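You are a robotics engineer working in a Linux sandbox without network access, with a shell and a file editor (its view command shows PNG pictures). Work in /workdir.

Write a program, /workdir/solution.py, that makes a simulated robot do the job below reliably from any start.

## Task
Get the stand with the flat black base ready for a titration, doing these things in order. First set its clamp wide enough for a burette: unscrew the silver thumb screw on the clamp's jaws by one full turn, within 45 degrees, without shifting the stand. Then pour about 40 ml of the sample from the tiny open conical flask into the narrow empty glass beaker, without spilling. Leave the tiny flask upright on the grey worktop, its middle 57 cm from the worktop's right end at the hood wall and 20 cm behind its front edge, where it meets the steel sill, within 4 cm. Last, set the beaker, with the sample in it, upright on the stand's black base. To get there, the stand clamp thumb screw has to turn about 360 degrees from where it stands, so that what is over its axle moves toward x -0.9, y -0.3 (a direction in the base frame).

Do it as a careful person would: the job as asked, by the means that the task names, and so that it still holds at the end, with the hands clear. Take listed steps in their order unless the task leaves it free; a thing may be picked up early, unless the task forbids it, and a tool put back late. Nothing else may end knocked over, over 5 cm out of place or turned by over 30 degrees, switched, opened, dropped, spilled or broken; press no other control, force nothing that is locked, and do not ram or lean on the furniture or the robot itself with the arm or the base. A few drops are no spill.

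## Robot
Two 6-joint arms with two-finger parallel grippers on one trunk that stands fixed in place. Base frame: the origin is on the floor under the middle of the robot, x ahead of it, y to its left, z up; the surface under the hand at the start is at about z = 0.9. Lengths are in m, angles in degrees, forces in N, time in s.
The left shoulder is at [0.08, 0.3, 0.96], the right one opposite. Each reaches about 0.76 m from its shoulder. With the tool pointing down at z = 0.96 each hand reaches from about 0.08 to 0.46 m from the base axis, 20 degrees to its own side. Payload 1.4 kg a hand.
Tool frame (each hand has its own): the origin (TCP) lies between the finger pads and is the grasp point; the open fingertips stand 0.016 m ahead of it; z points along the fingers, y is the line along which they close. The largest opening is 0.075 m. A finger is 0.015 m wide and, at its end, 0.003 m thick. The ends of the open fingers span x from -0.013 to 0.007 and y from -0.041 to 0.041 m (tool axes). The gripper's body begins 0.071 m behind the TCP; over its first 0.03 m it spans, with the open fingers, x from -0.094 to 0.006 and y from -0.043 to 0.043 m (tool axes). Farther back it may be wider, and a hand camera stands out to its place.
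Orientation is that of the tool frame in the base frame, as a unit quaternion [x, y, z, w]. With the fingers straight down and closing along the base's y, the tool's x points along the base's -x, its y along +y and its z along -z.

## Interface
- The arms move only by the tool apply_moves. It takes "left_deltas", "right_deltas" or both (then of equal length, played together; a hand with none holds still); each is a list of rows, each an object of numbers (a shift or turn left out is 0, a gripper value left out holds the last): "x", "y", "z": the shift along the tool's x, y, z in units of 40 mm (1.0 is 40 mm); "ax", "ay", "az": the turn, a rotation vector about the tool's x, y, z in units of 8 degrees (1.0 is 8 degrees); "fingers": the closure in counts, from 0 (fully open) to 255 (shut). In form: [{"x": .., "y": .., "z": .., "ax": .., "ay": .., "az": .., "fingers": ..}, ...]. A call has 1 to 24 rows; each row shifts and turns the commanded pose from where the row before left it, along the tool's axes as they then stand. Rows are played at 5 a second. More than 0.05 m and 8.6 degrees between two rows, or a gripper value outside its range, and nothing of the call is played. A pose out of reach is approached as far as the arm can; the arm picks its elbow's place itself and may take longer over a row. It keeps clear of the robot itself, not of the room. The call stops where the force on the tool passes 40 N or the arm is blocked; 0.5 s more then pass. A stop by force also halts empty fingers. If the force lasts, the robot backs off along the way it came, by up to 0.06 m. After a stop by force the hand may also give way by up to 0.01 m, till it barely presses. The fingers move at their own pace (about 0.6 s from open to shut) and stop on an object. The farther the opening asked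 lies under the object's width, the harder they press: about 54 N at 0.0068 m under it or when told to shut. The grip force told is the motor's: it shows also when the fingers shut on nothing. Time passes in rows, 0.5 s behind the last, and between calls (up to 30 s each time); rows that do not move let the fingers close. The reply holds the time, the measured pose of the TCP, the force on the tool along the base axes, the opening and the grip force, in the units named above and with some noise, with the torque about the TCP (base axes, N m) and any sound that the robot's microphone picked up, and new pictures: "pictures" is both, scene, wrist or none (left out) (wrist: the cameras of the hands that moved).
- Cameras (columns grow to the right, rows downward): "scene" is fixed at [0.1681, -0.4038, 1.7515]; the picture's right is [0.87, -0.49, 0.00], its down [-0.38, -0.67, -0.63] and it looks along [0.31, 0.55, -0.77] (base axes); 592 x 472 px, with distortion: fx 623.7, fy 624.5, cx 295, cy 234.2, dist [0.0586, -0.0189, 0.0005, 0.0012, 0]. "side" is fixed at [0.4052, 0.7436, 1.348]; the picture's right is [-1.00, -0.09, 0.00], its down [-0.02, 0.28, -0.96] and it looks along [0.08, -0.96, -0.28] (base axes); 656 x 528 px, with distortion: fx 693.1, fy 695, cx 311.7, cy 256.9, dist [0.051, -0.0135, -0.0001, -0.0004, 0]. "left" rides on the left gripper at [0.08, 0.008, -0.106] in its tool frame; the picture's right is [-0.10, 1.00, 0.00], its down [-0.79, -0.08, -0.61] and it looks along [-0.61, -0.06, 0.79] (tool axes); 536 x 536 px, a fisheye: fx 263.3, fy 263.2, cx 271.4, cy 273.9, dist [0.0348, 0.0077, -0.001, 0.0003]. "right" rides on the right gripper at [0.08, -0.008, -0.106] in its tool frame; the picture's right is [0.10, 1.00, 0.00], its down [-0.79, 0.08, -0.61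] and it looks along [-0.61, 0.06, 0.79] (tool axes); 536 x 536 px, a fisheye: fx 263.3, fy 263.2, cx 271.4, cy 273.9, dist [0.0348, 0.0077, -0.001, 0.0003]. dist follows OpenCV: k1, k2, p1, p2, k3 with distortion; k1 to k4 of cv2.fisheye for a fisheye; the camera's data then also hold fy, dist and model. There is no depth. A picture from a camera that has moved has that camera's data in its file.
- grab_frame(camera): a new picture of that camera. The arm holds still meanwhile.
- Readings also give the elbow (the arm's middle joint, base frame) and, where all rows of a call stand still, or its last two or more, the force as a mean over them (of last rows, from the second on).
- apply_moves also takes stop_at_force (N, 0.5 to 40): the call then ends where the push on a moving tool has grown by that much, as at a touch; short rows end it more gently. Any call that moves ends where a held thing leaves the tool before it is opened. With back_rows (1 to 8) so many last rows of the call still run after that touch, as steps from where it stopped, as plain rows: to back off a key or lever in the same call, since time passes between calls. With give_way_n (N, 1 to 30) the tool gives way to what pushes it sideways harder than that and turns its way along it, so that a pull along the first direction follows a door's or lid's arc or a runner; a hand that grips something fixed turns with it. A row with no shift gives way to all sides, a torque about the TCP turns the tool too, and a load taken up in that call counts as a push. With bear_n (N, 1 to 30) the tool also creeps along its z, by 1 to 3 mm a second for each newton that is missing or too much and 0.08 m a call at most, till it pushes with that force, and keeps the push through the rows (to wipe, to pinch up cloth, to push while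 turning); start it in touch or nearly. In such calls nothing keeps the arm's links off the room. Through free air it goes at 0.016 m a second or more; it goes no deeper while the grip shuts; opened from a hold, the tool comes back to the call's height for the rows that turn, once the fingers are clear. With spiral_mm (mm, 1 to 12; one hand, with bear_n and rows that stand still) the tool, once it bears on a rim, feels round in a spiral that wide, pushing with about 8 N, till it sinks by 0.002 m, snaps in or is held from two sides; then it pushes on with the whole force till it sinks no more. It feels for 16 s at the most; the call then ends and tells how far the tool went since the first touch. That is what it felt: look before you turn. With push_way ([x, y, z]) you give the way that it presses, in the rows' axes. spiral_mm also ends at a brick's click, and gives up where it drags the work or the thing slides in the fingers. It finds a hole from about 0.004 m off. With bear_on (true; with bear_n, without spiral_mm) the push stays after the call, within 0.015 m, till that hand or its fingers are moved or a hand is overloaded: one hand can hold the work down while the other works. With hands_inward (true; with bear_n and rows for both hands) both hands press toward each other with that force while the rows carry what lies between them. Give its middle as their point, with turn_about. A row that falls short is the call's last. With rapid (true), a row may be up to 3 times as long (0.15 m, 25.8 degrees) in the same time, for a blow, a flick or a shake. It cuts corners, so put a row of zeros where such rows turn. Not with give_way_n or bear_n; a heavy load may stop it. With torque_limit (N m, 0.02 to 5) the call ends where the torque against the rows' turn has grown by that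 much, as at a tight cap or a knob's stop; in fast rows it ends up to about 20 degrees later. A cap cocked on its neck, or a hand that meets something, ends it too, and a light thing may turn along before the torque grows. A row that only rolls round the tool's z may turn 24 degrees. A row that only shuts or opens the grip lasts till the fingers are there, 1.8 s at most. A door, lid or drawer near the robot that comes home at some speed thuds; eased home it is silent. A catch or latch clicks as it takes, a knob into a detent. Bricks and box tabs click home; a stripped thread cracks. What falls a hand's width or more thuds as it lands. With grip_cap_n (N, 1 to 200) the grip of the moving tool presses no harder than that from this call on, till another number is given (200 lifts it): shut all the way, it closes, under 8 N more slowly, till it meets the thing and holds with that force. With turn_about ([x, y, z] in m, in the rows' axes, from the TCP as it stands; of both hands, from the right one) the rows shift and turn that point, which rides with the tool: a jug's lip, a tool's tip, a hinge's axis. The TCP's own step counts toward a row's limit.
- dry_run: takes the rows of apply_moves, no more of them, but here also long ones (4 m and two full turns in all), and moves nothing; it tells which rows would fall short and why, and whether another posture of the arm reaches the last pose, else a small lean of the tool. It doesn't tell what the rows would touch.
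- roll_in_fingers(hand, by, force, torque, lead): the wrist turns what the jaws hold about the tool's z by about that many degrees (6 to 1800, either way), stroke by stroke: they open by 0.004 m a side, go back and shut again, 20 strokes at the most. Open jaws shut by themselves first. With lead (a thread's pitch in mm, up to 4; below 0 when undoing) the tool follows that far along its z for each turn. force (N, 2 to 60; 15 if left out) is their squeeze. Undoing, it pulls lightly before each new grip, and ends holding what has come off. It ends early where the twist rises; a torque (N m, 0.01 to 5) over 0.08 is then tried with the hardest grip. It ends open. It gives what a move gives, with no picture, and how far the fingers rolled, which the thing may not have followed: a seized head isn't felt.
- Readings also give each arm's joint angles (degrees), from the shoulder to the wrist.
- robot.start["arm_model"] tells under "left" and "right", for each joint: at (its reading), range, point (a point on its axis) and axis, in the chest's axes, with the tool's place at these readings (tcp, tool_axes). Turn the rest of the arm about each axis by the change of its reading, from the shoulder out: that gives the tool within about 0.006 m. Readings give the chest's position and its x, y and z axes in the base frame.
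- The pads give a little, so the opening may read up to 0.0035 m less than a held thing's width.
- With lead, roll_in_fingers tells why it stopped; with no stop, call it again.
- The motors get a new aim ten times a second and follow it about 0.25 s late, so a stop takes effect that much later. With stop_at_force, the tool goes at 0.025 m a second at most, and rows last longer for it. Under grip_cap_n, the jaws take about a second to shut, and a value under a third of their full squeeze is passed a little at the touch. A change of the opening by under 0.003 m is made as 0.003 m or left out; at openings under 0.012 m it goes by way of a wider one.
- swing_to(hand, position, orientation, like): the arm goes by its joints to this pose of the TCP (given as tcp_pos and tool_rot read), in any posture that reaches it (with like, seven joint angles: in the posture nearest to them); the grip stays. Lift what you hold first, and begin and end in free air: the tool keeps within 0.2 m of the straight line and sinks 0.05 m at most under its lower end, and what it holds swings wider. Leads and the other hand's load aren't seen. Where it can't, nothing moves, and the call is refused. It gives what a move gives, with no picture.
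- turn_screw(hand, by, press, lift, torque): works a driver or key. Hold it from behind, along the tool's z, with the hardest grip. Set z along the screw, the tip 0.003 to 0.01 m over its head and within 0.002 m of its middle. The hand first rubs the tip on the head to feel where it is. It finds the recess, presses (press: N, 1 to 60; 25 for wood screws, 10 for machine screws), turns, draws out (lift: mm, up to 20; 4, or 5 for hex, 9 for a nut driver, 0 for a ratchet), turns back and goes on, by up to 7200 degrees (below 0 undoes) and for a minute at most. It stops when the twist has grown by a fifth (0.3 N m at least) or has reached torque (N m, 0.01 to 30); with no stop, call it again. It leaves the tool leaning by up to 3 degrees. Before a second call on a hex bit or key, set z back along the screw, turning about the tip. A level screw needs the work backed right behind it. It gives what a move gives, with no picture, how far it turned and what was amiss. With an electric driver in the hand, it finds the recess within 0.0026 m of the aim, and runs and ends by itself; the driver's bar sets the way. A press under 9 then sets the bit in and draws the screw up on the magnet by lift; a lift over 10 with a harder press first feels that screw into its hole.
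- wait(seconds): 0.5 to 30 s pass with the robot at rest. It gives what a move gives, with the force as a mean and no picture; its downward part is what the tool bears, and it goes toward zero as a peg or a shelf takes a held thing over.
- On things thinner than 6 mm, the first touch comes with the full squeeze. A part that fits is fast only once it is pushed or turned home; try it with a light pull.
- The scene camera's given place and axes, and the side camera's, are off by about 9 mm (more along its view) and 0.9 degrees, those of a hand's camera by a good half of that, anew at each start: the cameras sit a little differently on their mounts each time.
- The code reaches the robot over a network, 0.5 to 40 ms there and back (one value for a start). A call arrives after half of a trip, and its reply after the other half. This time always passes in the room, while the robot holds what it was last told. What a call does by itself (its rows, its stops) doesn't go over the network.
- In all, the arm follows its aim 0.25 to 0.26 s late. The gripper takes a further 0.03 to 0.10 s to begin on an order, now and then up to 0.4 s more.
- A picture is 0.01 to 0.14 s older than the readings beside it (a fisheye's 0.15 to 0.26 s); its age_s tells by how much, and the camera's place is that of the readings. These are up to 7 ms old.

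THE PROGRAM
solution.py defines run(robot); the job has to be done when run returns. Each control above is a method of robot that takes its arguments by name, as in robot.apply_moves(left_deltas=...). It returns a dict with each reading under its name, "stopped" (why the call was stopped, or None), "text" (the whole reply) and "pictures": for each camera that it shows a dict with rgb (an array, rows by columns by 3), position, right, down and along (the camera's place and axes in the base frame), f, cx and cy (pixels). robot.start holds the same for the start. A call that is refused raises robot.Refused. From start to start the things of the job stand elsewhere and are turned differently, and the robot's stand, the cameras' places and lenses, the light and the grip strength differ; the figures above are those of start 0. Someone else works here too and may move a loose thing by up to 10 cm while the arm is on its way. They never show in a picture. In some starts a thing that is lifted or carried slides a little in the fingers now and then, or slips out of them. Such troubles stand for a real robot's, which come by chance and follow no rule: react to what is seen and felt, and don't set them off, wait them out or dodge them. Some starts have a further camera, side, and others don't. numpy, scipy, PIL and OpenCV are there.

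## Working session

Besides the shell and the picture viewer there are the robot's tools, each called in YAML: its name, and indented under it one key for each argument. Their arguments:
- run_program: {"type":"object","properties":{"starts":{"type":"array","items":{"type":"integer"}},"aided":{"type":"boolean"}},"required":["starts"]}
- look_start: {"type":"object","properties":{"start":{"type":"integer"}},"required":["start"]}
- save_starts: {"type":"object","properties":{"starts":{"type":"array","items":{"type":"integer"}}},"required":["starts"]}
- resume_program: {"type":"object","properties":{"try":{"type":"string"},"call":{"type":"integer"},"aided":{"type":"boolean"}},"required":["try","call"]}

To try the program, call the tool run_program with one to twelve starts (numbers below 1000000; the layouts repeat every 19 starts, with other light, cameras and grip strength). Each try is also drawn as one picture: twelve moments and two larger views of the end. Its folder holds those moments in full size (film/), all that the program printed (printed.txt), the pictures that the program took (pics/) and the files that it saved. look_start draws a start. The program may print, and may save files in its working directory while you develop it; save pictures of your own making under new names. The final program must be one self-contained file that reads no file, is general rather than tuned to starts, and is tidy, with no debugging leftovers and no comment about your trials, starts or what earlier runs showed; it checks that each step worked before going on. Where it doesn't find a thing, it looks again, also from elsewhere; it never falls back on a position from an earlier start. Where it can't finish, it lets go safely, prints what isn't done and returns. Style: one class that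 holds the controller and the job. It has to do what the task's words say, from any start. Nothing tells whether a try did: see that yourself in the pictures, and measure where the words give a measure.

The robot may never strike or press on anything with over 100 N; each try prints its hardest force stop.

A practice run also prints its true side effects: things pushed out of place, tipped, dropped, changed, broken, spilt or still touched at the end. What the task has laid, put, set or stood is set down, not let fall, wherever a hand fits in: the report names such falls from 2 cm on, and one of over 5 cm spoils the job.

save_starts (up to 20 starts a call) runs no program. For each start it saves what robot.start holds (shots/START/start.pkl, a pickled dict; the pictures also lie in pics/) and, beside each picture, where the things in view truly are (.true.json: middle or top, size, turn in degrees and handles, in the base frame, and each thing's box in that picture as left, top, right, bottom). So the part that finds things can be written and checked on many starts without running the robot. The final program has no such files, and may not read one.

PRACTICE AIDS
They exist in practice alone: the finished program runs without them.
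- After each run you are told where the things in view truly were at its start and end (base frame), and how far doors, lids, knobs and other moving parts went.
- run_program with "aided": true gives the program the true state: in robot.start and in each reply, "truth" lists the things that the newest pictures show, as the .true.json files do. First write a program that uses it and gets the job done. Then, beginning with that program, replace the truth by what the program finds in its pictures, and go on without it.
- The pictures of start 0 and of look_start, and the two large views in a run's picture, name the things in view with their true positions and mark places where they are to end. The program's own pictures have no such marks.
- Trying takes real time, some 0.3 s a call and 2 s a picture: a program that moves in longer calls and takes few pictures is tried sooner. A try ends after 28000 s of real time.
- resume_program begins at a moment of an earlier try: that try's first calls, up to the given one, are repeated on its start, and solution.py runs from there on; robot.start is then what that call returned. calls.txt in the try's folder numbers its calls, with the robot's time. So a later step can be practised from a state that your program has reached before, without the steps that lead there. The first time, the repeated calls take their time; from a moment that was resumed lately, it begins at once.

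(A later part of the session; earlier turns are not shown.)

View /workdir/pics/v.png

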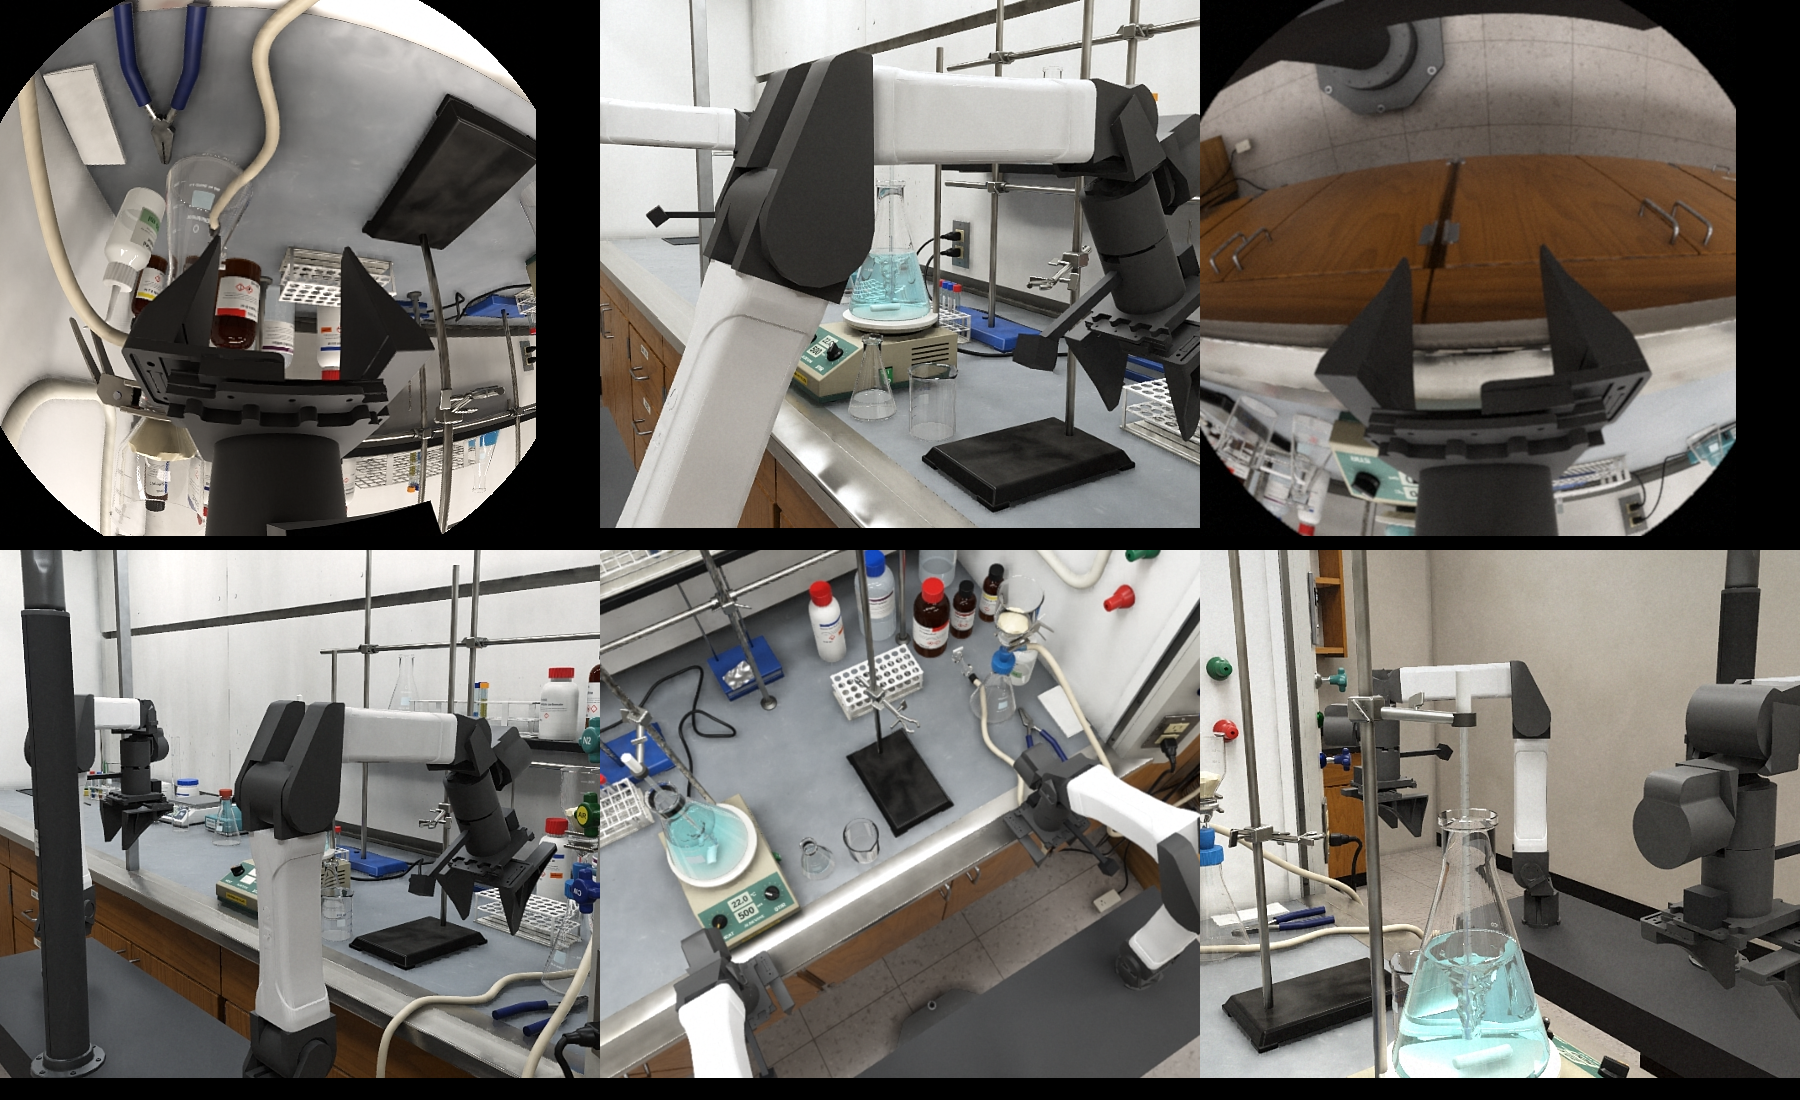

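```bash
mkdir -p /workdir/dev; cd /workdir/dev; cat > lib.py <<'E'
import numpy as np, pickle, json, cv2
from scipy.spatial.transform import Rotation as Rot
from scipy.optimize import least_squares
np.set_printoptions(precision=4,suppress=True,linewidth=170)
def unit(v):
    v=np.asarray(v,float); return v/np.linalg.norm(v,axis=-1,keepdims=True)
def rot(v): return cv2.Rodrigues(np.asarray(v,float))[0]
def rvec(R): return Rot.from_matrix(R).as_rotvec()
class Arm:
    def __init__(s,start,side):
        m=start['arm_model'][side]; k=[0,1,3,4,5,6]
        s.at=np.radians(m['at'])[k]; s.axis=unit(np.array(m['axis'])[k]); c=np.array(start['chest position'])
        s.point=np.array(m['point'])[k]+c; s.range=np.radians(m['range'])[k]
        s.tcp=np.array(m['tcp'])+c; s.R=Rot.from_matrix(np.array(m['tool_axes']).T).as_matrix()
    def chain(s,q):
        R=np.eye(3); t=np.zeros(3); P=[];A=[];Rs=[]
        for a,p,d in zip(s.axis,s.point,q-s.at):
            P.append(R@p+t); A.append(R@a)
            r=rot(a*d); t=t+R@(p-r@p); R=R@r; Rs.append(R)
        return R@s.tcp+t,R@s.R,np.array(P),np.array(A),Rs
    def fk(s,q): return s.chain(q)[:2]
    def ik(s,p,R,q0=None,it=60):
        q=(s.at if q0 is None else q0).copy()
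        for i in range(it):
            pp,RR,P,A,_=s.chain(q)
            e=np.r_[p-pp,0.2*rvec(R@RR.T)]
            if np.linalg.norm(e)<1e-5: break
            J=np.vstack([np.cross(A,pp-P).T,0.2*A.T])
            d=np.linalg.solve(J.T@J+1e-4*np.eye(6),J.T@e)
            d*=min(1,0.4/np.abs(d).max())
            q=np.clip(q+d,s.range[:,0],s.range[:,1])
        return q,np.linalg.norm(e)
def frame(z,xhint):
    z=unit(z); x=unit(np.asarray(xhint,float)-z*np.dot(z,xhint)); return np.c_[x,np.cross(z,x),z]
def aim(yaw,pitch,roll=0):
    return rot([0,0,np.radians(yaw)])@rot([0,np.radians(pitch),0])@np.array([[0,0,1],[0,1,0],[-1,0,0.]])@rot([0,0,np.radians(roll)])
class Cam:
    def __init__(s,d):
        s.d=d; s.p=np.array(d['position'],float); s.R=Rot.from_matrix(np.c_[d['right'],d['down'],d['along']]).as_matrix()
        s.f=np.array([d['f'],d['fy']]); s.c=np.array([d['cx'],d['cy']]); s.k=np.array(d['dist'],float); s.fish=d['model']=='fisheye'
        s.rgb=d.get('rgb')
    def moved(s,R,p):
        import copy; c=copy.copy(s); c.R=R; c.p=p; return c
    def proj(s,P):
        X=(np.asarray(P,float)-s.p)@s.R; k=s.k
        if s.fish:
            r=np.hypot(X[...,0],X[...,1])+1e-12; t=np.arctan2(r,X[...,2]); t2=t*t
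            d=t*(1+t2*(k[0]+t2*(k[1]+t2*(k[2]+t2*k[3]))))
            return X[...,:2]*(d/r)[...,None]*s.f+s.c
        z=np.maximum(X[...,2],1e-3); x=X[...,0]/z;y=X[...,1]/z; r2=x*x+y*y; rr=np.minimum(r2,1.5); g=1+rr*(k[0]+rr*(k[1]+rr*k[4]))
        return np.stack([x*g+2*k[2]*x*y+k[3]*(r2+2*x*x),y*g+k[2]*(r2+2*y*y)+2*k[3]*x*y],-1)*s.f+s.c
    def ray(s,uv):
        uv=np.asarray(uv,float); n=(uv-s.c)/s.f;k=s.k
        if s.fish:
            d=np.linalg.norm(n,axis=-1)+1e-12; t=d.copy()
            for i in range(12):
                t2=t*t; t=d/(1+t2*(k[0]+t2*(k[1]+t2*(k[2]+t2*k[3]))))
            X=np.concatenate([n*(np.sin(t)/d)[...,None],np.cos(t)[...,None]],-1)
        else:
            u=cv2.undistortPoints(n.reshape(-1,1,2),np.eye(3),k).reshape(n.shape); X=unit(np.concatenate([u,np.ones(u.shape[:-1]+(1,))],-1))
        return X@s.R.T
    def onz(s,uv,z):
        r=s.ray(uv); return s.p+r*((z-s.p[2])/r[...,2])[...,None]
def load(s): return pickle.load(open(f'/workdir/shots/{s}/start.pkl','rb'))
def truth(s):
    import glob
    T={}
    for f in glob.glob(f'/workdir/shots/{s}/pics/*.true.json'):
        for t in json.load(open(f))['things']: T[t['name']]=t
    return T
E
cat > reach.py <<'E'
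from lib import *
d=load(0); A=Arm(d,'right'); L=Arm(d,'left')
a=unit([0.32,-0.95,0]); f=np.array([-0.95,-0.32,0]); up=np.array([0,0,1.])
for off in [(0,0),(0,-0.1),(0.05,0.05),(0.05,-0.05)]:
  W=np.array([0.558+off[0],-0.095+off[1],1.11])
  print('off',off)
  for al in [20,30,45,60,90]:
    for ph in [0,30,60,90,120,150]:
        r=np.cos(np.radians(ph))*up+np.sin(np.radians(ph))*f
        z=-(np.cos(np.radians(al))*a+np.sin(np.radians(al))*r)
        o=[]
        for sg in (1,-1):
            R=frame(z,sg*(a-r*0.01))
            best=min([A.ik(W,R,np.radians(q0)) for q0 in ([20,20,90,30,90,0],[10,30,90,0,130,80],[10,30,90,0,130,-80])],key=lambda t:t[1])
            o.append(str(np.degrees(best[0]).round().astype(int)) if best[1]<1e-3 else '--')
        print(al,ph,*o)
E
python3 reach.py | head -70
```

```text
off (0, 0)
20 0 -- --
20 30 -- --
20 60 -- --
20 90 [  5  27  96 -33   6 -90] [  4  48  63 -20   5  90]
20 120 -- --
20 150 -- --
30 0 -- --
30 30 -- --
30 60 [   7   26   72   37   21 -106] [ 4 51 38 52 19 67]
30 90 [  7  22 104 -36  18 -90] [  4  40  76 -26  15  90]
30 120 -- [  4  54  70 -85  19 113]
30 150 -- --
45 0 -- --
45 30 -- --
45 60 [ 11  17  83  24  39 -96] [ 5 34 65 31 34 78]
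45 90 [ 11  15 113 -38  38 -90] [  4  30  92 -32  31  90]
45 120 -- [  5  44  91 -84  34 102]
45 150 -- --
60 0 -- --
60 30 -- --
60 60 [ 17  13  88  20  59 -91] [ 7 24 77 23 50 83]
60 90 [ 17  11 118 -39  59 -90] [  7  21 105 -36  48  90]
60 120 -- [  7  38 105 -87  50  97]
60 150 -- --
90 0 -- --
90 30 -- --
90 60 [ 30  14  86  20 100 -84] [17 13 88 19 89 89]
90 90 [ 31  13 116 -39 102 -90] [ 17  11 119 -39  89  90]
90 120 -- --
90 150 -- --
off (0, -0.1)
20 0 -- --
20 30 -- --
20 60 -- --
20 90 -- --
20 120 -- --
20 150 -- --
30 0 -- --
30 30 -- --
30 60 -- --
30 90 [ -7  22 104 -36   5 -90] [ -7  41  75 -25   4  90]
30 120 -- --
30 150 -- --
45 0 -- --
45 30 -- --
45 60 [  -3   19   79   41   28 -112] [-7 40 52 53 25 60]
45 90 [ -4  14 115 -39  23 -90] [ -8  30  91 -32  19  90]
45 120 -- --
45 150 -- --
60 0 -- --
60 30 -- --
60 60 [   3   10   90   27   47 -101] [-6 25 74 33 40 71]
60 90 [  2   8 122 -40  43 -90] [ -7  21 105 -36  35  90]
60 120 -- --
60 150 -- --
90 0 -- --
90 30 [ 17  38  29  83  89 -92] --
90 60 [ 16   6  97  18  88 -91] [ 3  9 93 19 76 82]
90 90 [ 16   4 126 -40  87 -90] [  2   8 123 -40  73  90]
90 120 -- --
90 150 -- --
off (0.05, 0.05)
20 0 -- --
20 30 -- --
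20 60 [  10   61   14   62   14 -108] --
20 90 [ 10  39  77 -26  12 -90] --
20 120 [ 10  56  71 -84  14 -72] --
20 150 -- --
30 0 -- --
```

```bash
cd /workdir/dev; cat > base.py <<'E'
class X:
    def __init__(s,robot):
        s.r=robot; s.last=robot.start; s.arm={h:Arm(robot.start,h) for h in ('left','right')}
        s.cmd={h:s.pose(h) for h in s.arm}; s.log=[]; s.n=0
    def pose(s,h): return np.array(s.last[h+'_tcp_pos']),Rot.from_quat(s.last[h+'_tool_rot']).as_matrix()
    def q(s,h): return np.radians(s.last[h+'_joint angles'])[[0,1,3,4,5,6]]
    def rows(s,h,path):
        out=[]; p0,R0=s.cmd[h]
        for p,R in path:
            d=R0.T@(p-p0)/0.04; a=np.degrees(rvec(R0.T@R))/8
            out.append(dict(zip(('x','y','z','ax','ay','az'),map(float,np.r_[d,a])))); p0,R0=p,R
        s.cmd[h]=(p0,R0); return out
    def play(s,h,rows,tag='',**kw):
        for i in range(0,len(rows),24):
            r=s.r.apply_moves(**{h+'_deltas':rows[i:i+24]},**kw); s.last={**s.last,**r}
            if r['stopped']: print('STOP',r['stopped']); break
        p,R=s.pose(h); c=s.cmd[h]
        print(f"{tag} t={r['t']} {h} p={p} err_mm={(p-c[0])*1000} rot={np.degrees(rvec(R@c[1].T)).round(1)} F={r[h+'_contact_force']} q={r[h+'_joint angles']} w={r[h+'_grip_width']}")
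        return r
    def line(s,h,p,R=None,step=0.03,turn=7,rest=1,tag='',**kw):
        p0,R0=s.cmd[h]; R=R0 if R is None else R; v=rvec(R0.T@R); p=np.asarray(p,float)
        n=int(max(1,np.ceil(np.linalg.norm(p-p0)/step),np.ceil(np.degrees(np.linalg.norm(v))/turn)))
        return s.play(h,s.rows(h,[(p0+(p-p0)*k/n,R0@rot(v*k/n)) for k in range(1,n+1)])+[{'x':0}]*rest,tag,**kw)
    def grip(s,h,w,**kw):
        return s.play(h,[{'fingers':float(np.clip(255*(1-w/0.075),0,255))}],'grip',**kw)
    def snap(s,cam,tag=''):
        r=s.r.grab_frame(camera=cam); s.last={**s.last,**r}
        s.log.append(dict(tag=tag,cam=cam,pic=r['pictures'][cam],read={k:v for k,v in s.last.items() if k not in('pictures','text','arm_model')}))
        print('snap',len(s.log)-1,cam,tag)
        return Cam(r['pictures'][cam])
    def save(s): pickle.dump(dict(start=s.r.start,log=s.log),open('log.pkl','wb'))
def screw_frame(al,ph,a=unit([0.32,-0.95,0]),sg=1):
    f=np.array([a[1],-a[0],0]); r=np.cos(np.radians(ph))*np.array([0,0,1.])+np.sin(np.radians(ph))*f
    z=-(np.cos(np.radians(al))*a+np.sin(np.radians(al))*r); return frame(z,sg*(a-r*0.01))
E
cat > e1.py <<'E'
def run(robot):
    import os
    print(os.getcwd(), os.path.exists('/workdir/dev/lib.py'))
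    x=X(robot); h='right'
    for i in range(3): r=x.play(h,[{'x':0}]*2,'still')
    print(r['text']); print(r.keys())
    W=np.array([0.558,-0.095,1.11])
    x.line(h,[0.38,-0.25,1.12],aim(20,50)); x.snap(h)
    for i in range(3): x.play(h,[{'x':0}]*2,'still')
    x.line(h,[0.42,-0.15,1.12],aim(25,40)); x.snap(h)
    x.line(h,[0.40,-0.05,1.10],aim(30,45)); x.snap(h)
    x.line(h,[0.42,-0.15,1.15],aim(35,20)); x.snap(h)
    for al,ph,d in [(60,70,0.10),(60,70,0.06),(50,90,0.06),(45,65,0.06),(70,60,0.06),(60,70,0.04)]:
        R=screw_frame(al,ph); x.line(h,W-d*R[:,2],R); x.snap(h,f'{al} {ph} {d}')
    x.snap('scene'); x.snap('side')
    h='left'
    x.line(h,[0.33,0.22,1.08],aim(-20,55)); x.snap(h)
    x.line(h,[0.40,0.12,1.08],aim(-25,55)); x.snap(h)
    x.line(h,[0.45,0.11,1.08],aim(-20,60)); x.snap(h)
    x.line(h,[0.39,0.16,1.02],aim(-15,35)); x.snap(h)
    x.line(h,[0.39,0.16,1.0],aim(-15,20)); x.snap(h)
    x.line(h,[0.38,0.10,1.12],aim(-45,10)); x.snap(h)
    x.snap('scene'); x.snap('side')
    x.save()
E
cat lib.py base.py e1.py > ../solution.py
```

```text
(no output)
```

run_program:
  starts: [0]
  aided: true

```text
start 0: the program ran to its end; ended at 33 s after 42 calls; force stops 0; side effects: none; picture: runs/002_start0/film.png
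truly, at the start (base frame, m): stand clamp thumb screw middle [0.557, -0.092, 1.11], turned to 0.0 degrees (shut 0.0, open 720.0); tiny conical flask middle [0.46, 0.15, 0.953], turned -90.0 degrees; narrow beaker middle [0.447, 0.059, 0.941], turned -32.0 degrees; hood worktop middle [0.725, 0.905, 0.885], turned -90.0 degrees; retort stand base top [0.517, -0.087, 0.919], turned -90.0 degrees; heat knob middle [0.429, 0.335, 0.966], turned to 0.0 degrees (shut 0.0, open 270.0); spare hose middle [0.427, -0.26, 0.892]; pliers middle [0.471, -0.341, 0.907], turned 173.0 degrees; stir knob middle [0.429, 0.24, 0.966], turned to 90.0 degrees (shut 0.0, open 270.0); pliers handle middle [0.457, -0.368, 0.907], turned to -0.0 degrees (shut 0.0, open 24.0); funnel adaptor middle [0.58, -0.329, 1.059], turned -90.0 degrees; filter flask middle [0.58, -0.321, 0.975], turned -90.0 degrees; funnel clamp middle [0.58, -0.366, 1.09], turned -90.0 degrees; white wipe middle [0.492, -0.436, 0.901], its own corners [[0.436, -0.409, 0.901], [0.439, -0.409, 0.902], [0.548, -0.412, 0.902], [0.545, -0.412, 0.901]], 55% lying open; filter funnel middle [0.58, -0.322, 1.167], turned -62.0 degrees; hotplate stirrer middle [0.513, 0.288, 1.15], turned -90.0 degrees
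truly, at the end (base frame, m): stand clamp thumb screw middle [0.557, -0.092, 1.11], turned to 0.0 degrees (shut 0.0, open 720.0); tiny conical flask middle [0.46, 0.15, 0.953], turned -90.0 degrees; narrow beaker middle [0.447, 0.059, 0.941], turned -32.0 degrees; hood worktop middle [0.725, 0.905, 0.885], turned -90.0 degrees; retort stand base top [0.517, -0.087, 0.919], turned -90.0 degrees; stand clamp jaw middle [0.527, -0.074, 1.109], turned to 0.1 degrees (shut 0.0, open 55.0); retort stand middle [0.529, -0.065, 1.21], turned -90.0 degrees; stir knob middle [0.429, 0.24, 0.966], turned to 90.0 degrees (shut 0.0, open 270.0); filter funnel middle [0.58, -0.322, 1.167], turned -63.0 degrees; funnel adaptor middle [0.58, -0.329, 1.059], turned -91.0 degrees; funnel clamp middle [0.58, -0.366, 1.09], turned -91.0 degrees; hotplate power switch middle [0.499, 0.208, 0.929], turned to 11.0 degrees (shut -11.0, open 11.0); large flask middle [0.548, 0.29, 1.101], turned -104.0 degrees; filter flask middle [0.581, -0.321, 0.975], turned -91.0 degrees; thermometer middle [0.548, 0.286, 1.166], turned -135.0 degrees; heat knob middle [0.429, 0.335, 0.966], turned to 0.0 degrees (shut 0.0, open 270.0)
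truly, parts that move: stand clamp thumb screw turns from 0 (shut) to 720 (open) degrees: 0 at the start, 0 to 0 on the way, 0 at the end; heat knob turns from 0 (shut) to 270 (open) degrees: 0 at the start, 0 to 0 on the way, 0 at the end; stir knob turns from 0 (shut) to 270 (open) degrees: 90 at the start, 90 to 90 on the way, 90 at the end; pliers handle turns from 0 (shut) to 24 (open) degrees: -0 at the start, -0 to -0 on the way, -0 at the end; stand clamp jaw turns from 0 (shut) to 55 (open) degrees: 0.1 at the start, 0.1 to 0.1 on the way, 0.1 at the end; hotplate power switch turns from -11 (shut) to 11 (open) degrees: 11 at the start, 11 to 11 on the way, 11 at the end
7] rot=[ 0.3 -0.4 -0.2] F=[-3.7, -3.8, -3.7] q=[38.0, 4.8, 0.0, 81.4, 48.6, 95.8, 5.7] w=0.075
snap 2 right 
 t=12.1 right p=[ 0.4224 -0.1496  1.1486] err_mm=[ 2.4  0.4 -1.4] rot=[-0.4  0.5 -0.4] F=[2.2, 0.8, 1.8] q=[16.0, -16.7, 0.0, 105.9, 22.6, 72.6, -6.8] w=0.075
snap 3 right 
 t=15.4 right p=[ 0.4949 -0.1685  1.138 ] err_mm=[-1.9389 -0.138  -1.6198] rot=[ 0.1 -0.1 -0.3] F=[-3.1, 0.8, -1.1] q=[7.6, -8.1, 0.0, 111.5, 9.2, 50.0, -94.8] w=0.075
snap 4 right 60 70 0.1
 t=16.6 right p=[ 0.5172 -0.1405  1.1247] err_mm=[-4.1033 -1.4828 -3.0719] rot=[-0.2  0.2  0. ] F=[-4.0, -1.3, -1.6] q=[11.7, -2.1, 0.0, 109.0, 5.0, 53.6, -93.1] w=0.075
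snap 5 right 60 70 0.06
 t=18.2 right p=[ 0.5261 -0.1443  1.115 ] err_mm=[-0.6534  1.9216  5.    ] rot=[-0.2 -0.5 -0.2] F=[0.7, 1.3, 4.0] q=[6.2, 4.8, 0.0, 124.6, -39.5, 37.8, -90.5] w=0.075
snap 6 right 50 90 0.06
 t=19.8 right p=[ 0.532  -0.1449  1.128 ] err_mm=[-3.1037  2.5811  0.0698] rot=[ 0.2 -0.1  0.1] F=[-6.6, 1.6, -3.1] q=[4.6, 8.6, 0.0, 92.8, 22.1, 32.6, -100.8] w=0.075
snap 7 right 45 65 0.06
 t=21.4 right p=[ 0.5215 -0.1305  1.1346] err_mm=[ 3.2225 -0.4657 -3.5908] rot=[ 0.  -0.1 -0.1] F=[0.8, -1.0, -0.4] q=[18.3, 1.9, 0.0, 94.3, 23.8, 69.8, -90.2] w=0.075
snap 8 right 70 60 0.06
 t=22.8 right p=[ 0.5319 -0.1234  1.1276] err_mm=[-1.6356  0.9448  5.7521] rot=[ 0.1 -0.7 -0.1] F=[1.1, 0.1, -0.6] q=[14.0, 1.5, 0.0, 105.9, 3.0, 55.8, -91.9] w=0.075
snap 9 right 60 70 0.04
snap 10 scene 
snap 11 side 
 t=24.9 left p=[0.3308 0.221  1.0802] err_mm=[0.8 1.  0.2] rot=[0.2 0.4 0.6] F=[3.4, -0.9, 2.3] q=[15.4, -16.2, 0.0, 99.2, 62.5, 87.7, -3.2] w=0.075
snap 12 left 
 t=26.8 left p=[0.3994 0.1219 1.0785] err_mm=[-0.6  1.9 -1.5] rot=[-0.2 -0.   0.1] F=[-3.0, 1.5, -3.3] q=[28.1, 4.6, 0.0, 81.3, 59.1, 91.7, 2.7] w=0.075
snap 13 left 
 t=27.9 left p=[0.4487 0.1079 1.0826] err_mm=[-1.3 -2.1  2.6] rot=[-0.4 -0.6 -0.7] F=[-6.2, 2.0, -5.4] q=[26.9, 22.4, 0.0, 56.0, 70.9, 93.0, 5.4] w=0.075
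snap 14 left 
 t=29.5 left p=[0.3897 0.1577 1.0194] err_mm=[-0.3 -2.3 -0.6] rot=[ 0.3  0.3 -0.5] F=[2.7, -0.8, 2.0] q=[26.9, -17.9, 0.0, 125.4, 18.3, 99.5, 6.5] w=0.075
snap 15 left 
 t=30.9 left p=[0.3905 0.1592 0.9988] err_mm=[ 0.5 -0.8 -1.2] rot=[-0.   0.3  0.1] F=[2.9, -0.5, 1.9] q=[28.3, -24.3, 0.0, 145.7, -10.5, 102.6, 4.8] w=0.075
snap 16 left 
 t=32.8 left p=[0.3801 0.0995 1.1178] err_mm=[ 0.1 -0.5 -2.2] rot=[-0.1  0.2  0.2] F=[-2.3, 1.4, -3.6] q=[23.4, -26.2, 0.0, 128.3, -1.2, 68.9, -3.8] w=0.075
snap 17 left 
snap 18 scene 
snap 19 side
```

```bash
cd /workdir/runs/002_start0; ls . pics film; head -c 4500 printed.txt; cat calls.txt | head -20
```

```text
.:
calls.txt
film
film.png
log.pkl
pics
printed.txt
solution.py

film:
00_0s.png
01_5s.png
02_5s.png
03_10s.png
04_15s.png
05_21s.png
06_21s.png
07_23s.png
08_28s.png
09_33s.png
10_33s.png
11_33s.png

pics:
000_left.json
000_left.png
000_right.json
000_right.png
000_scene.json
000_scene.png
000_side.json
000_side.png
005_right.json
005_right.png
011_right.json
011_right.png
014_right.json
014_right.png
016_right.json
016_right.png
018_right.json
018_right.png
021_right.json
021_right.png
023_right.json
023_right.png
025_right.json
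025_right.png
028_right.json
028_right.png
030_right.json
030_right.png
031_scene.json
031_scene.png
032_side.json
032_side.png
034_left.json
034_left.png
036_left.json
036_left.png
038_left.json
038_left.png
041_left.json
041_left.png
043_left.json
043_left.png
045_left.json
045_left.png
046_scene.json
046_scene.png
047_side.json
047_side.png
/workdir/runs/002_start0 True
still t=1.0 right p=[ 0.3984 -0.2989  1.0363] err_mm=[0.  0.1 0. ] rot=[0. 0. 0.] F=[0.4, 0.5, 0.1] q=[0.1, -1.7, 0.0, 95.5, 57.2, 89.8, -0.2] w=0.075
still t=1.9 right p=[ 0.3984 -0.2989  1.0363] err_mm=[0.  0.1 0. ] rot=[0. 0. 0.] F=[0.2, 0.3, -0.1] q=[0.1, -1.7, 0.0, 95.5, 57.2, 89.8, -0.2] w=0.075
still t=2.9 right p=[ 0.3984 -0.2989  1.0363] err_mm=[0.  0.1 0. ] rot=[0. 0. 0.] F=[-0.2, -0.2, -0.4] q=[0.1, -1.7, 0.0, 95.5, 57.2, 89.8, -0.2] w=0.075
t: 2.9
left_tcp_pos: [0.306, 0.3027, 1.0331]
left_tool_rot: [-0.001, 1.0, 0.003, 0.002]
left_contact_force: [0.8, -0.3, 1.0]
left_mean force: [0.26, 0.02, -0.24]
left_ft_torque: [0.02, -0.01, -0.01]
left_grip_width: 0.075
left_grip_force: 0.1
left_joint angles: [-0.3, 4.8, 0.0, 87.4, 87.6, 90.4, -0.2]
left_elbow: [0.102, 0.2999, 1.223]
right_tcp_pos: [0.3984, -0.2989, 1.0363]
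right_tool_rot: [-0.004, 0.968, 0.002, 0.25]
right_contact_force: [-0.2, -0.2, -0.4]
right_mean force: [0.05, -0.15, -0.01]
right_ft_torque: [0.01, 0.0, -0.02]
right_grip_width: 0.075
right_grip_force: 0.0
right_joint angles: [0.1, -1.7, 0.0, 95.5, 57.2, 89.8, -0.2]
right_elbow: [0.0718, -0.3, 1.224]
right joints allow a turn about the tool's z of: [120.0, -120.0]
chest position: [-0.0001, 0.0, 0.9599]
chest axes: [[1.0, 0.0, 0.0], [0.0, 1.0, 0.0], [0.0, 0.0, 1.0]]
dict_keys(['stopped', 'text', 't', 'left_tcp_pos', 'left_tool_rot', 'left_contact_force', 'left_mean force', 'left_ft_torque', 'left_grip_width', 'left_grip_force', 'left_joint angles', 'left_elbow', 'right_tcp_pos', 'right_tool_rot', 'right_contact_force', 'right_mean force', 'right_ft_torque', 'right_grip_width', 'right_grip_force', 'right_joint angles', 'right_elbow', "right joints allow a turn about the tool's z of", 'chest position', 'chest axes', 'truth', 'pictures'])
 t=4.4 right p=[ 0.3799 -0.2505  1.1151] err_mm=[-0.1 -0.5 -4.9] rot=[-0.1  0.1 -0.7] F=[1.3, -0.1, 0.8] q=[5.8, -9.2, 0.0, 87.6, 62.5, 81.4, -10.5] w=0.075
snap 0 right 
still t=5.4 right p=[ 0.3799 -0.2505  1.1152] err_mm=[-0.1 -0.5 -4.8] rot=[-0.1  0.1 -0.7] F=[1.0, -0.5, -0.5] q=[5.8, -9.2, 0.0, 87.6, 62.5, 81.4, -10.5] w=0.075
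still t=6.4 right p=[ 0.3799 -0.2505  1.1152] err_mm=[-0.1 -0.5 -4.8] rot=[-0.1  0.1 -0.7] F=[1.7, 0.3, 0.2] q=[5.8, -9.2, 0.0, 87.6, 62.5, 81.4, -10.5] w=0.075
still t=7.3 right p=[ 0.3799 -0.2504  1.1152] err_mm=[-0.1 -0.4 -4.8] rot=[-0.1  0.1 -0.7] F=[1.3, -0.5, 0.1] q=[5.8, -9.2, 0.0, 87.6, 62.5, 81.4, -10.5] w=0.075
 t=8.8 right p=[ 0.4195 -0.1509  1.1212] err_mm=[-0.5 -0.9  1.2] rot=[-0.1  0.   0.1] F=[3.1, 1.9, 5.5] q=[21.7, -5.0, 0.0, 88.7, 46.4, 87.5, -2.3] w=0.075
snap 1 right 
 t=10.4 right p=[ 0.4001 -0.05    1.0993] err_mm=[ 0.1  0.  -0.7] rot=[ 0.3 -0.4 -0.2] F=[-3.7, -3.8, -3.7] q=[38.0, 4.8, 0.0, 81.4, 48.6, 95.8, 5.7] w=0.075
snap 2 right 
 t=12.1 right p=[ 0.4224 -0.1496  1.1486] err_mm=[ 2.4  0.4 -1.4] rot=[-0.4  0.5 -0.4] F=[2.2, 0.8, 1.8] q=[16.0, -16.7, 0.0, 105.9, 22.6, 72.6, -6.8] w=0.075
snap 3 right 
 t=15.4 right p=[ 0.4949 -0.1685  1.138 ] err_mm=[-1.9389 -0.138  -1.6198] rot=[ 0.1 -0.1 -0.3] F=[-3.1, 0.8, -1.1] q=[7.6, -8.1, 0.0, 111.5, 9.2, 50.0, -94.8] w=0.075
snap 4 right 60 70 0.1
 t=16.6 right p=[ 0.5172 -0.1405  1.1247] err_mm=[-4.1033 -1.4828 -3.0719] rot=[-0.2  0.2  0. ] F=[-4.0, -1.3, -1.6] q=[11.7, -2.1, 0.0, 109.0, 5.0, 53.6, -93.1] w=0.075
snap 5 right 60 70 0.06
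 t=18.2 right p=[ 0.5261 -0.1443  1.115 ] err_mm=[-0.6534  1.9216  5.    ] rot=[-0.2 -0.5 -0.2] F=[0.7, 1.3, 4.0] q=[6.2, 4.8, 0.0, 124.6, -39.5, 37.8, -90.5] w=0.075
snap 6 right 50 90 0.06
 t=19.8 right p=[ 0.532  -0.1449  1.128 ] err_mm=[-3.1037  2.5811  0.0698] rot=[ 0.2 -0.1  0.1] F=[-6.6, 1.6, -3.1] q=[4.6, 8.6, 0.0, 92.8, 22.1, 32.6, -100.8] w=0.075
snap 7 right 45 65 0.06
 t=21.4 right p=[ 0.5215 -0.1305  1.1346] err_mm=[ 3.2225 -0.4657 -3.5908] rot=[ 0.  -0.1 -0.1] F=[0.8, -1.0, -0.4] q=[18.3, 1.9, 0.0, 94.3, 23.8, 69.8, -90.2] w=0.075
snap 8 right 70 60 0.06
 t=22.8 right p=[ 0.5319 -0.1234  1.1276] err_mm=[-1.6356  0.9448  5.7521] rot=[ 0.1 -0.7 -0.1] F=[1.1, 0.1, -0.6] q=[14.0, 1.5, 0.0, 105.9, 3.0, 55.8, -91.9] w=0.075
snap 9 right 60 70 0.04
snap 10 scene 
snap 11 side 
 t=24.9 left p=[0.3308 0.221  1.0802] err_mm=[0.8 1.  0.2] rot=[0.2 0.4 0.6] F=[3.4, -0.9, 2.3] q=[15.4, -16.2, 0.0, 99.2, 62.5, 87.7, -3.2] w=0.075
snap 12 left 
 t=26.8 left p=[0.3994 0.1219 1.0785] err_mm=[-0.6  1.9 -1.5] rot=[-0.2 -0.   0.1] F=[-3.0, 1.5, -3.3] q=[28.1, 4.6, 0.0, 81.3, 59.1, 91.7, 2.7] w=0.075
snap 13 left 
 t=1 1.0 s apply_moves
2 1.9 s apply_moves
3 2.9 s apply_moves
4 4.4 s apply_moves
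5 4.5 s grab_frame
6 5.4 s apply_moves
7 6.4 s apply_moves
8 7.3 s apply_moves
9 8.8 s apply_moves
10 8.9 s grab_frame
11 10.4 s apply_moves
12 10.5 s grab_frame
13 12.1 s apply_moves
14 12.1 s grab_frame
15 15.4 s apply_moves
16 15.5 s grab_frame
17 16.6 s apply_moves
18 16.7 s grab_frame
19 18.2 s apply_moves
20 18.3 s grab_frame
```

```bash
cd /workdir/dev; cat > mont.py <<'E'
import sys,pickle,numpy as np,cv2
# mont.py run idx,idx,.. [scale] [flip] [crop x0,y0,x1,y1]
run=sys.argv[1]
import glob
run=glob.glob(f'/workdir/runs/{run}*')[0]
L=pickle.load(open(run+'/log.pkl','rb'))['log']
sp=sys.argv[2]
idx=[i for part in sp.split(',') for i in (range(int(part.split('-')[0]),min(len(L),int(part.split('-')[1])+1)) if '-' in part else [int(part)])]
sc=float(sys.argv[3]) if len(sys.argv)>3 else 1
k=int(sys.argv[4]) if len(sys.argv)>4 else 0
crop=list(map(int,sys.argv[5].split(','))) if len(sys.argv)>5 else None
T=[]
for i in idx:
    im=L[i]['pic']['rgb'][...,::-1]
    if crop: im=im[crop[1]:crop[3],crop[0]:crop[2]]
    if L[i]['cam'] in('left','right'): im=np.rot90(im,k)
    im=cv2.resize(np.ascontiguousarray(im),None,fx=sc,fy=sc,interpolation=cv2.INTER_CUBIC)
    cv2.putText(im,f"{i} {L[i]['tag']}",(4,16),0,0.5,(0,255,255),1); T.append(im)
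h=max(t.shape[0] for t in T); w=max(t.shape[1] for t in T); n=max(1,min(len(T),1900//w))
W=np.zeros((h*((len(T)+n-1)//n),w*n,3),np.uint8)
for j,t in enumerate(T): W[h*(j//n):h*(j//n)+t.shape[0],w*(j%n):w*(j%n)+t.shape[1]]=t
cv2.imwrite('/workdir/pics/'+(sys.argv[6] if len(sys.argv)>6 else 'v')+'.png',W)
E
python3 mont.py 002 0-3,10,11 1 2 0,0,700,700 a; python3 mont.py 002 4-9 1.15 3 0,0,700,700 b;  python3 mont.py 002 12-17 1.15 2 0,0,700,700 c
```

```text
(no output)
```

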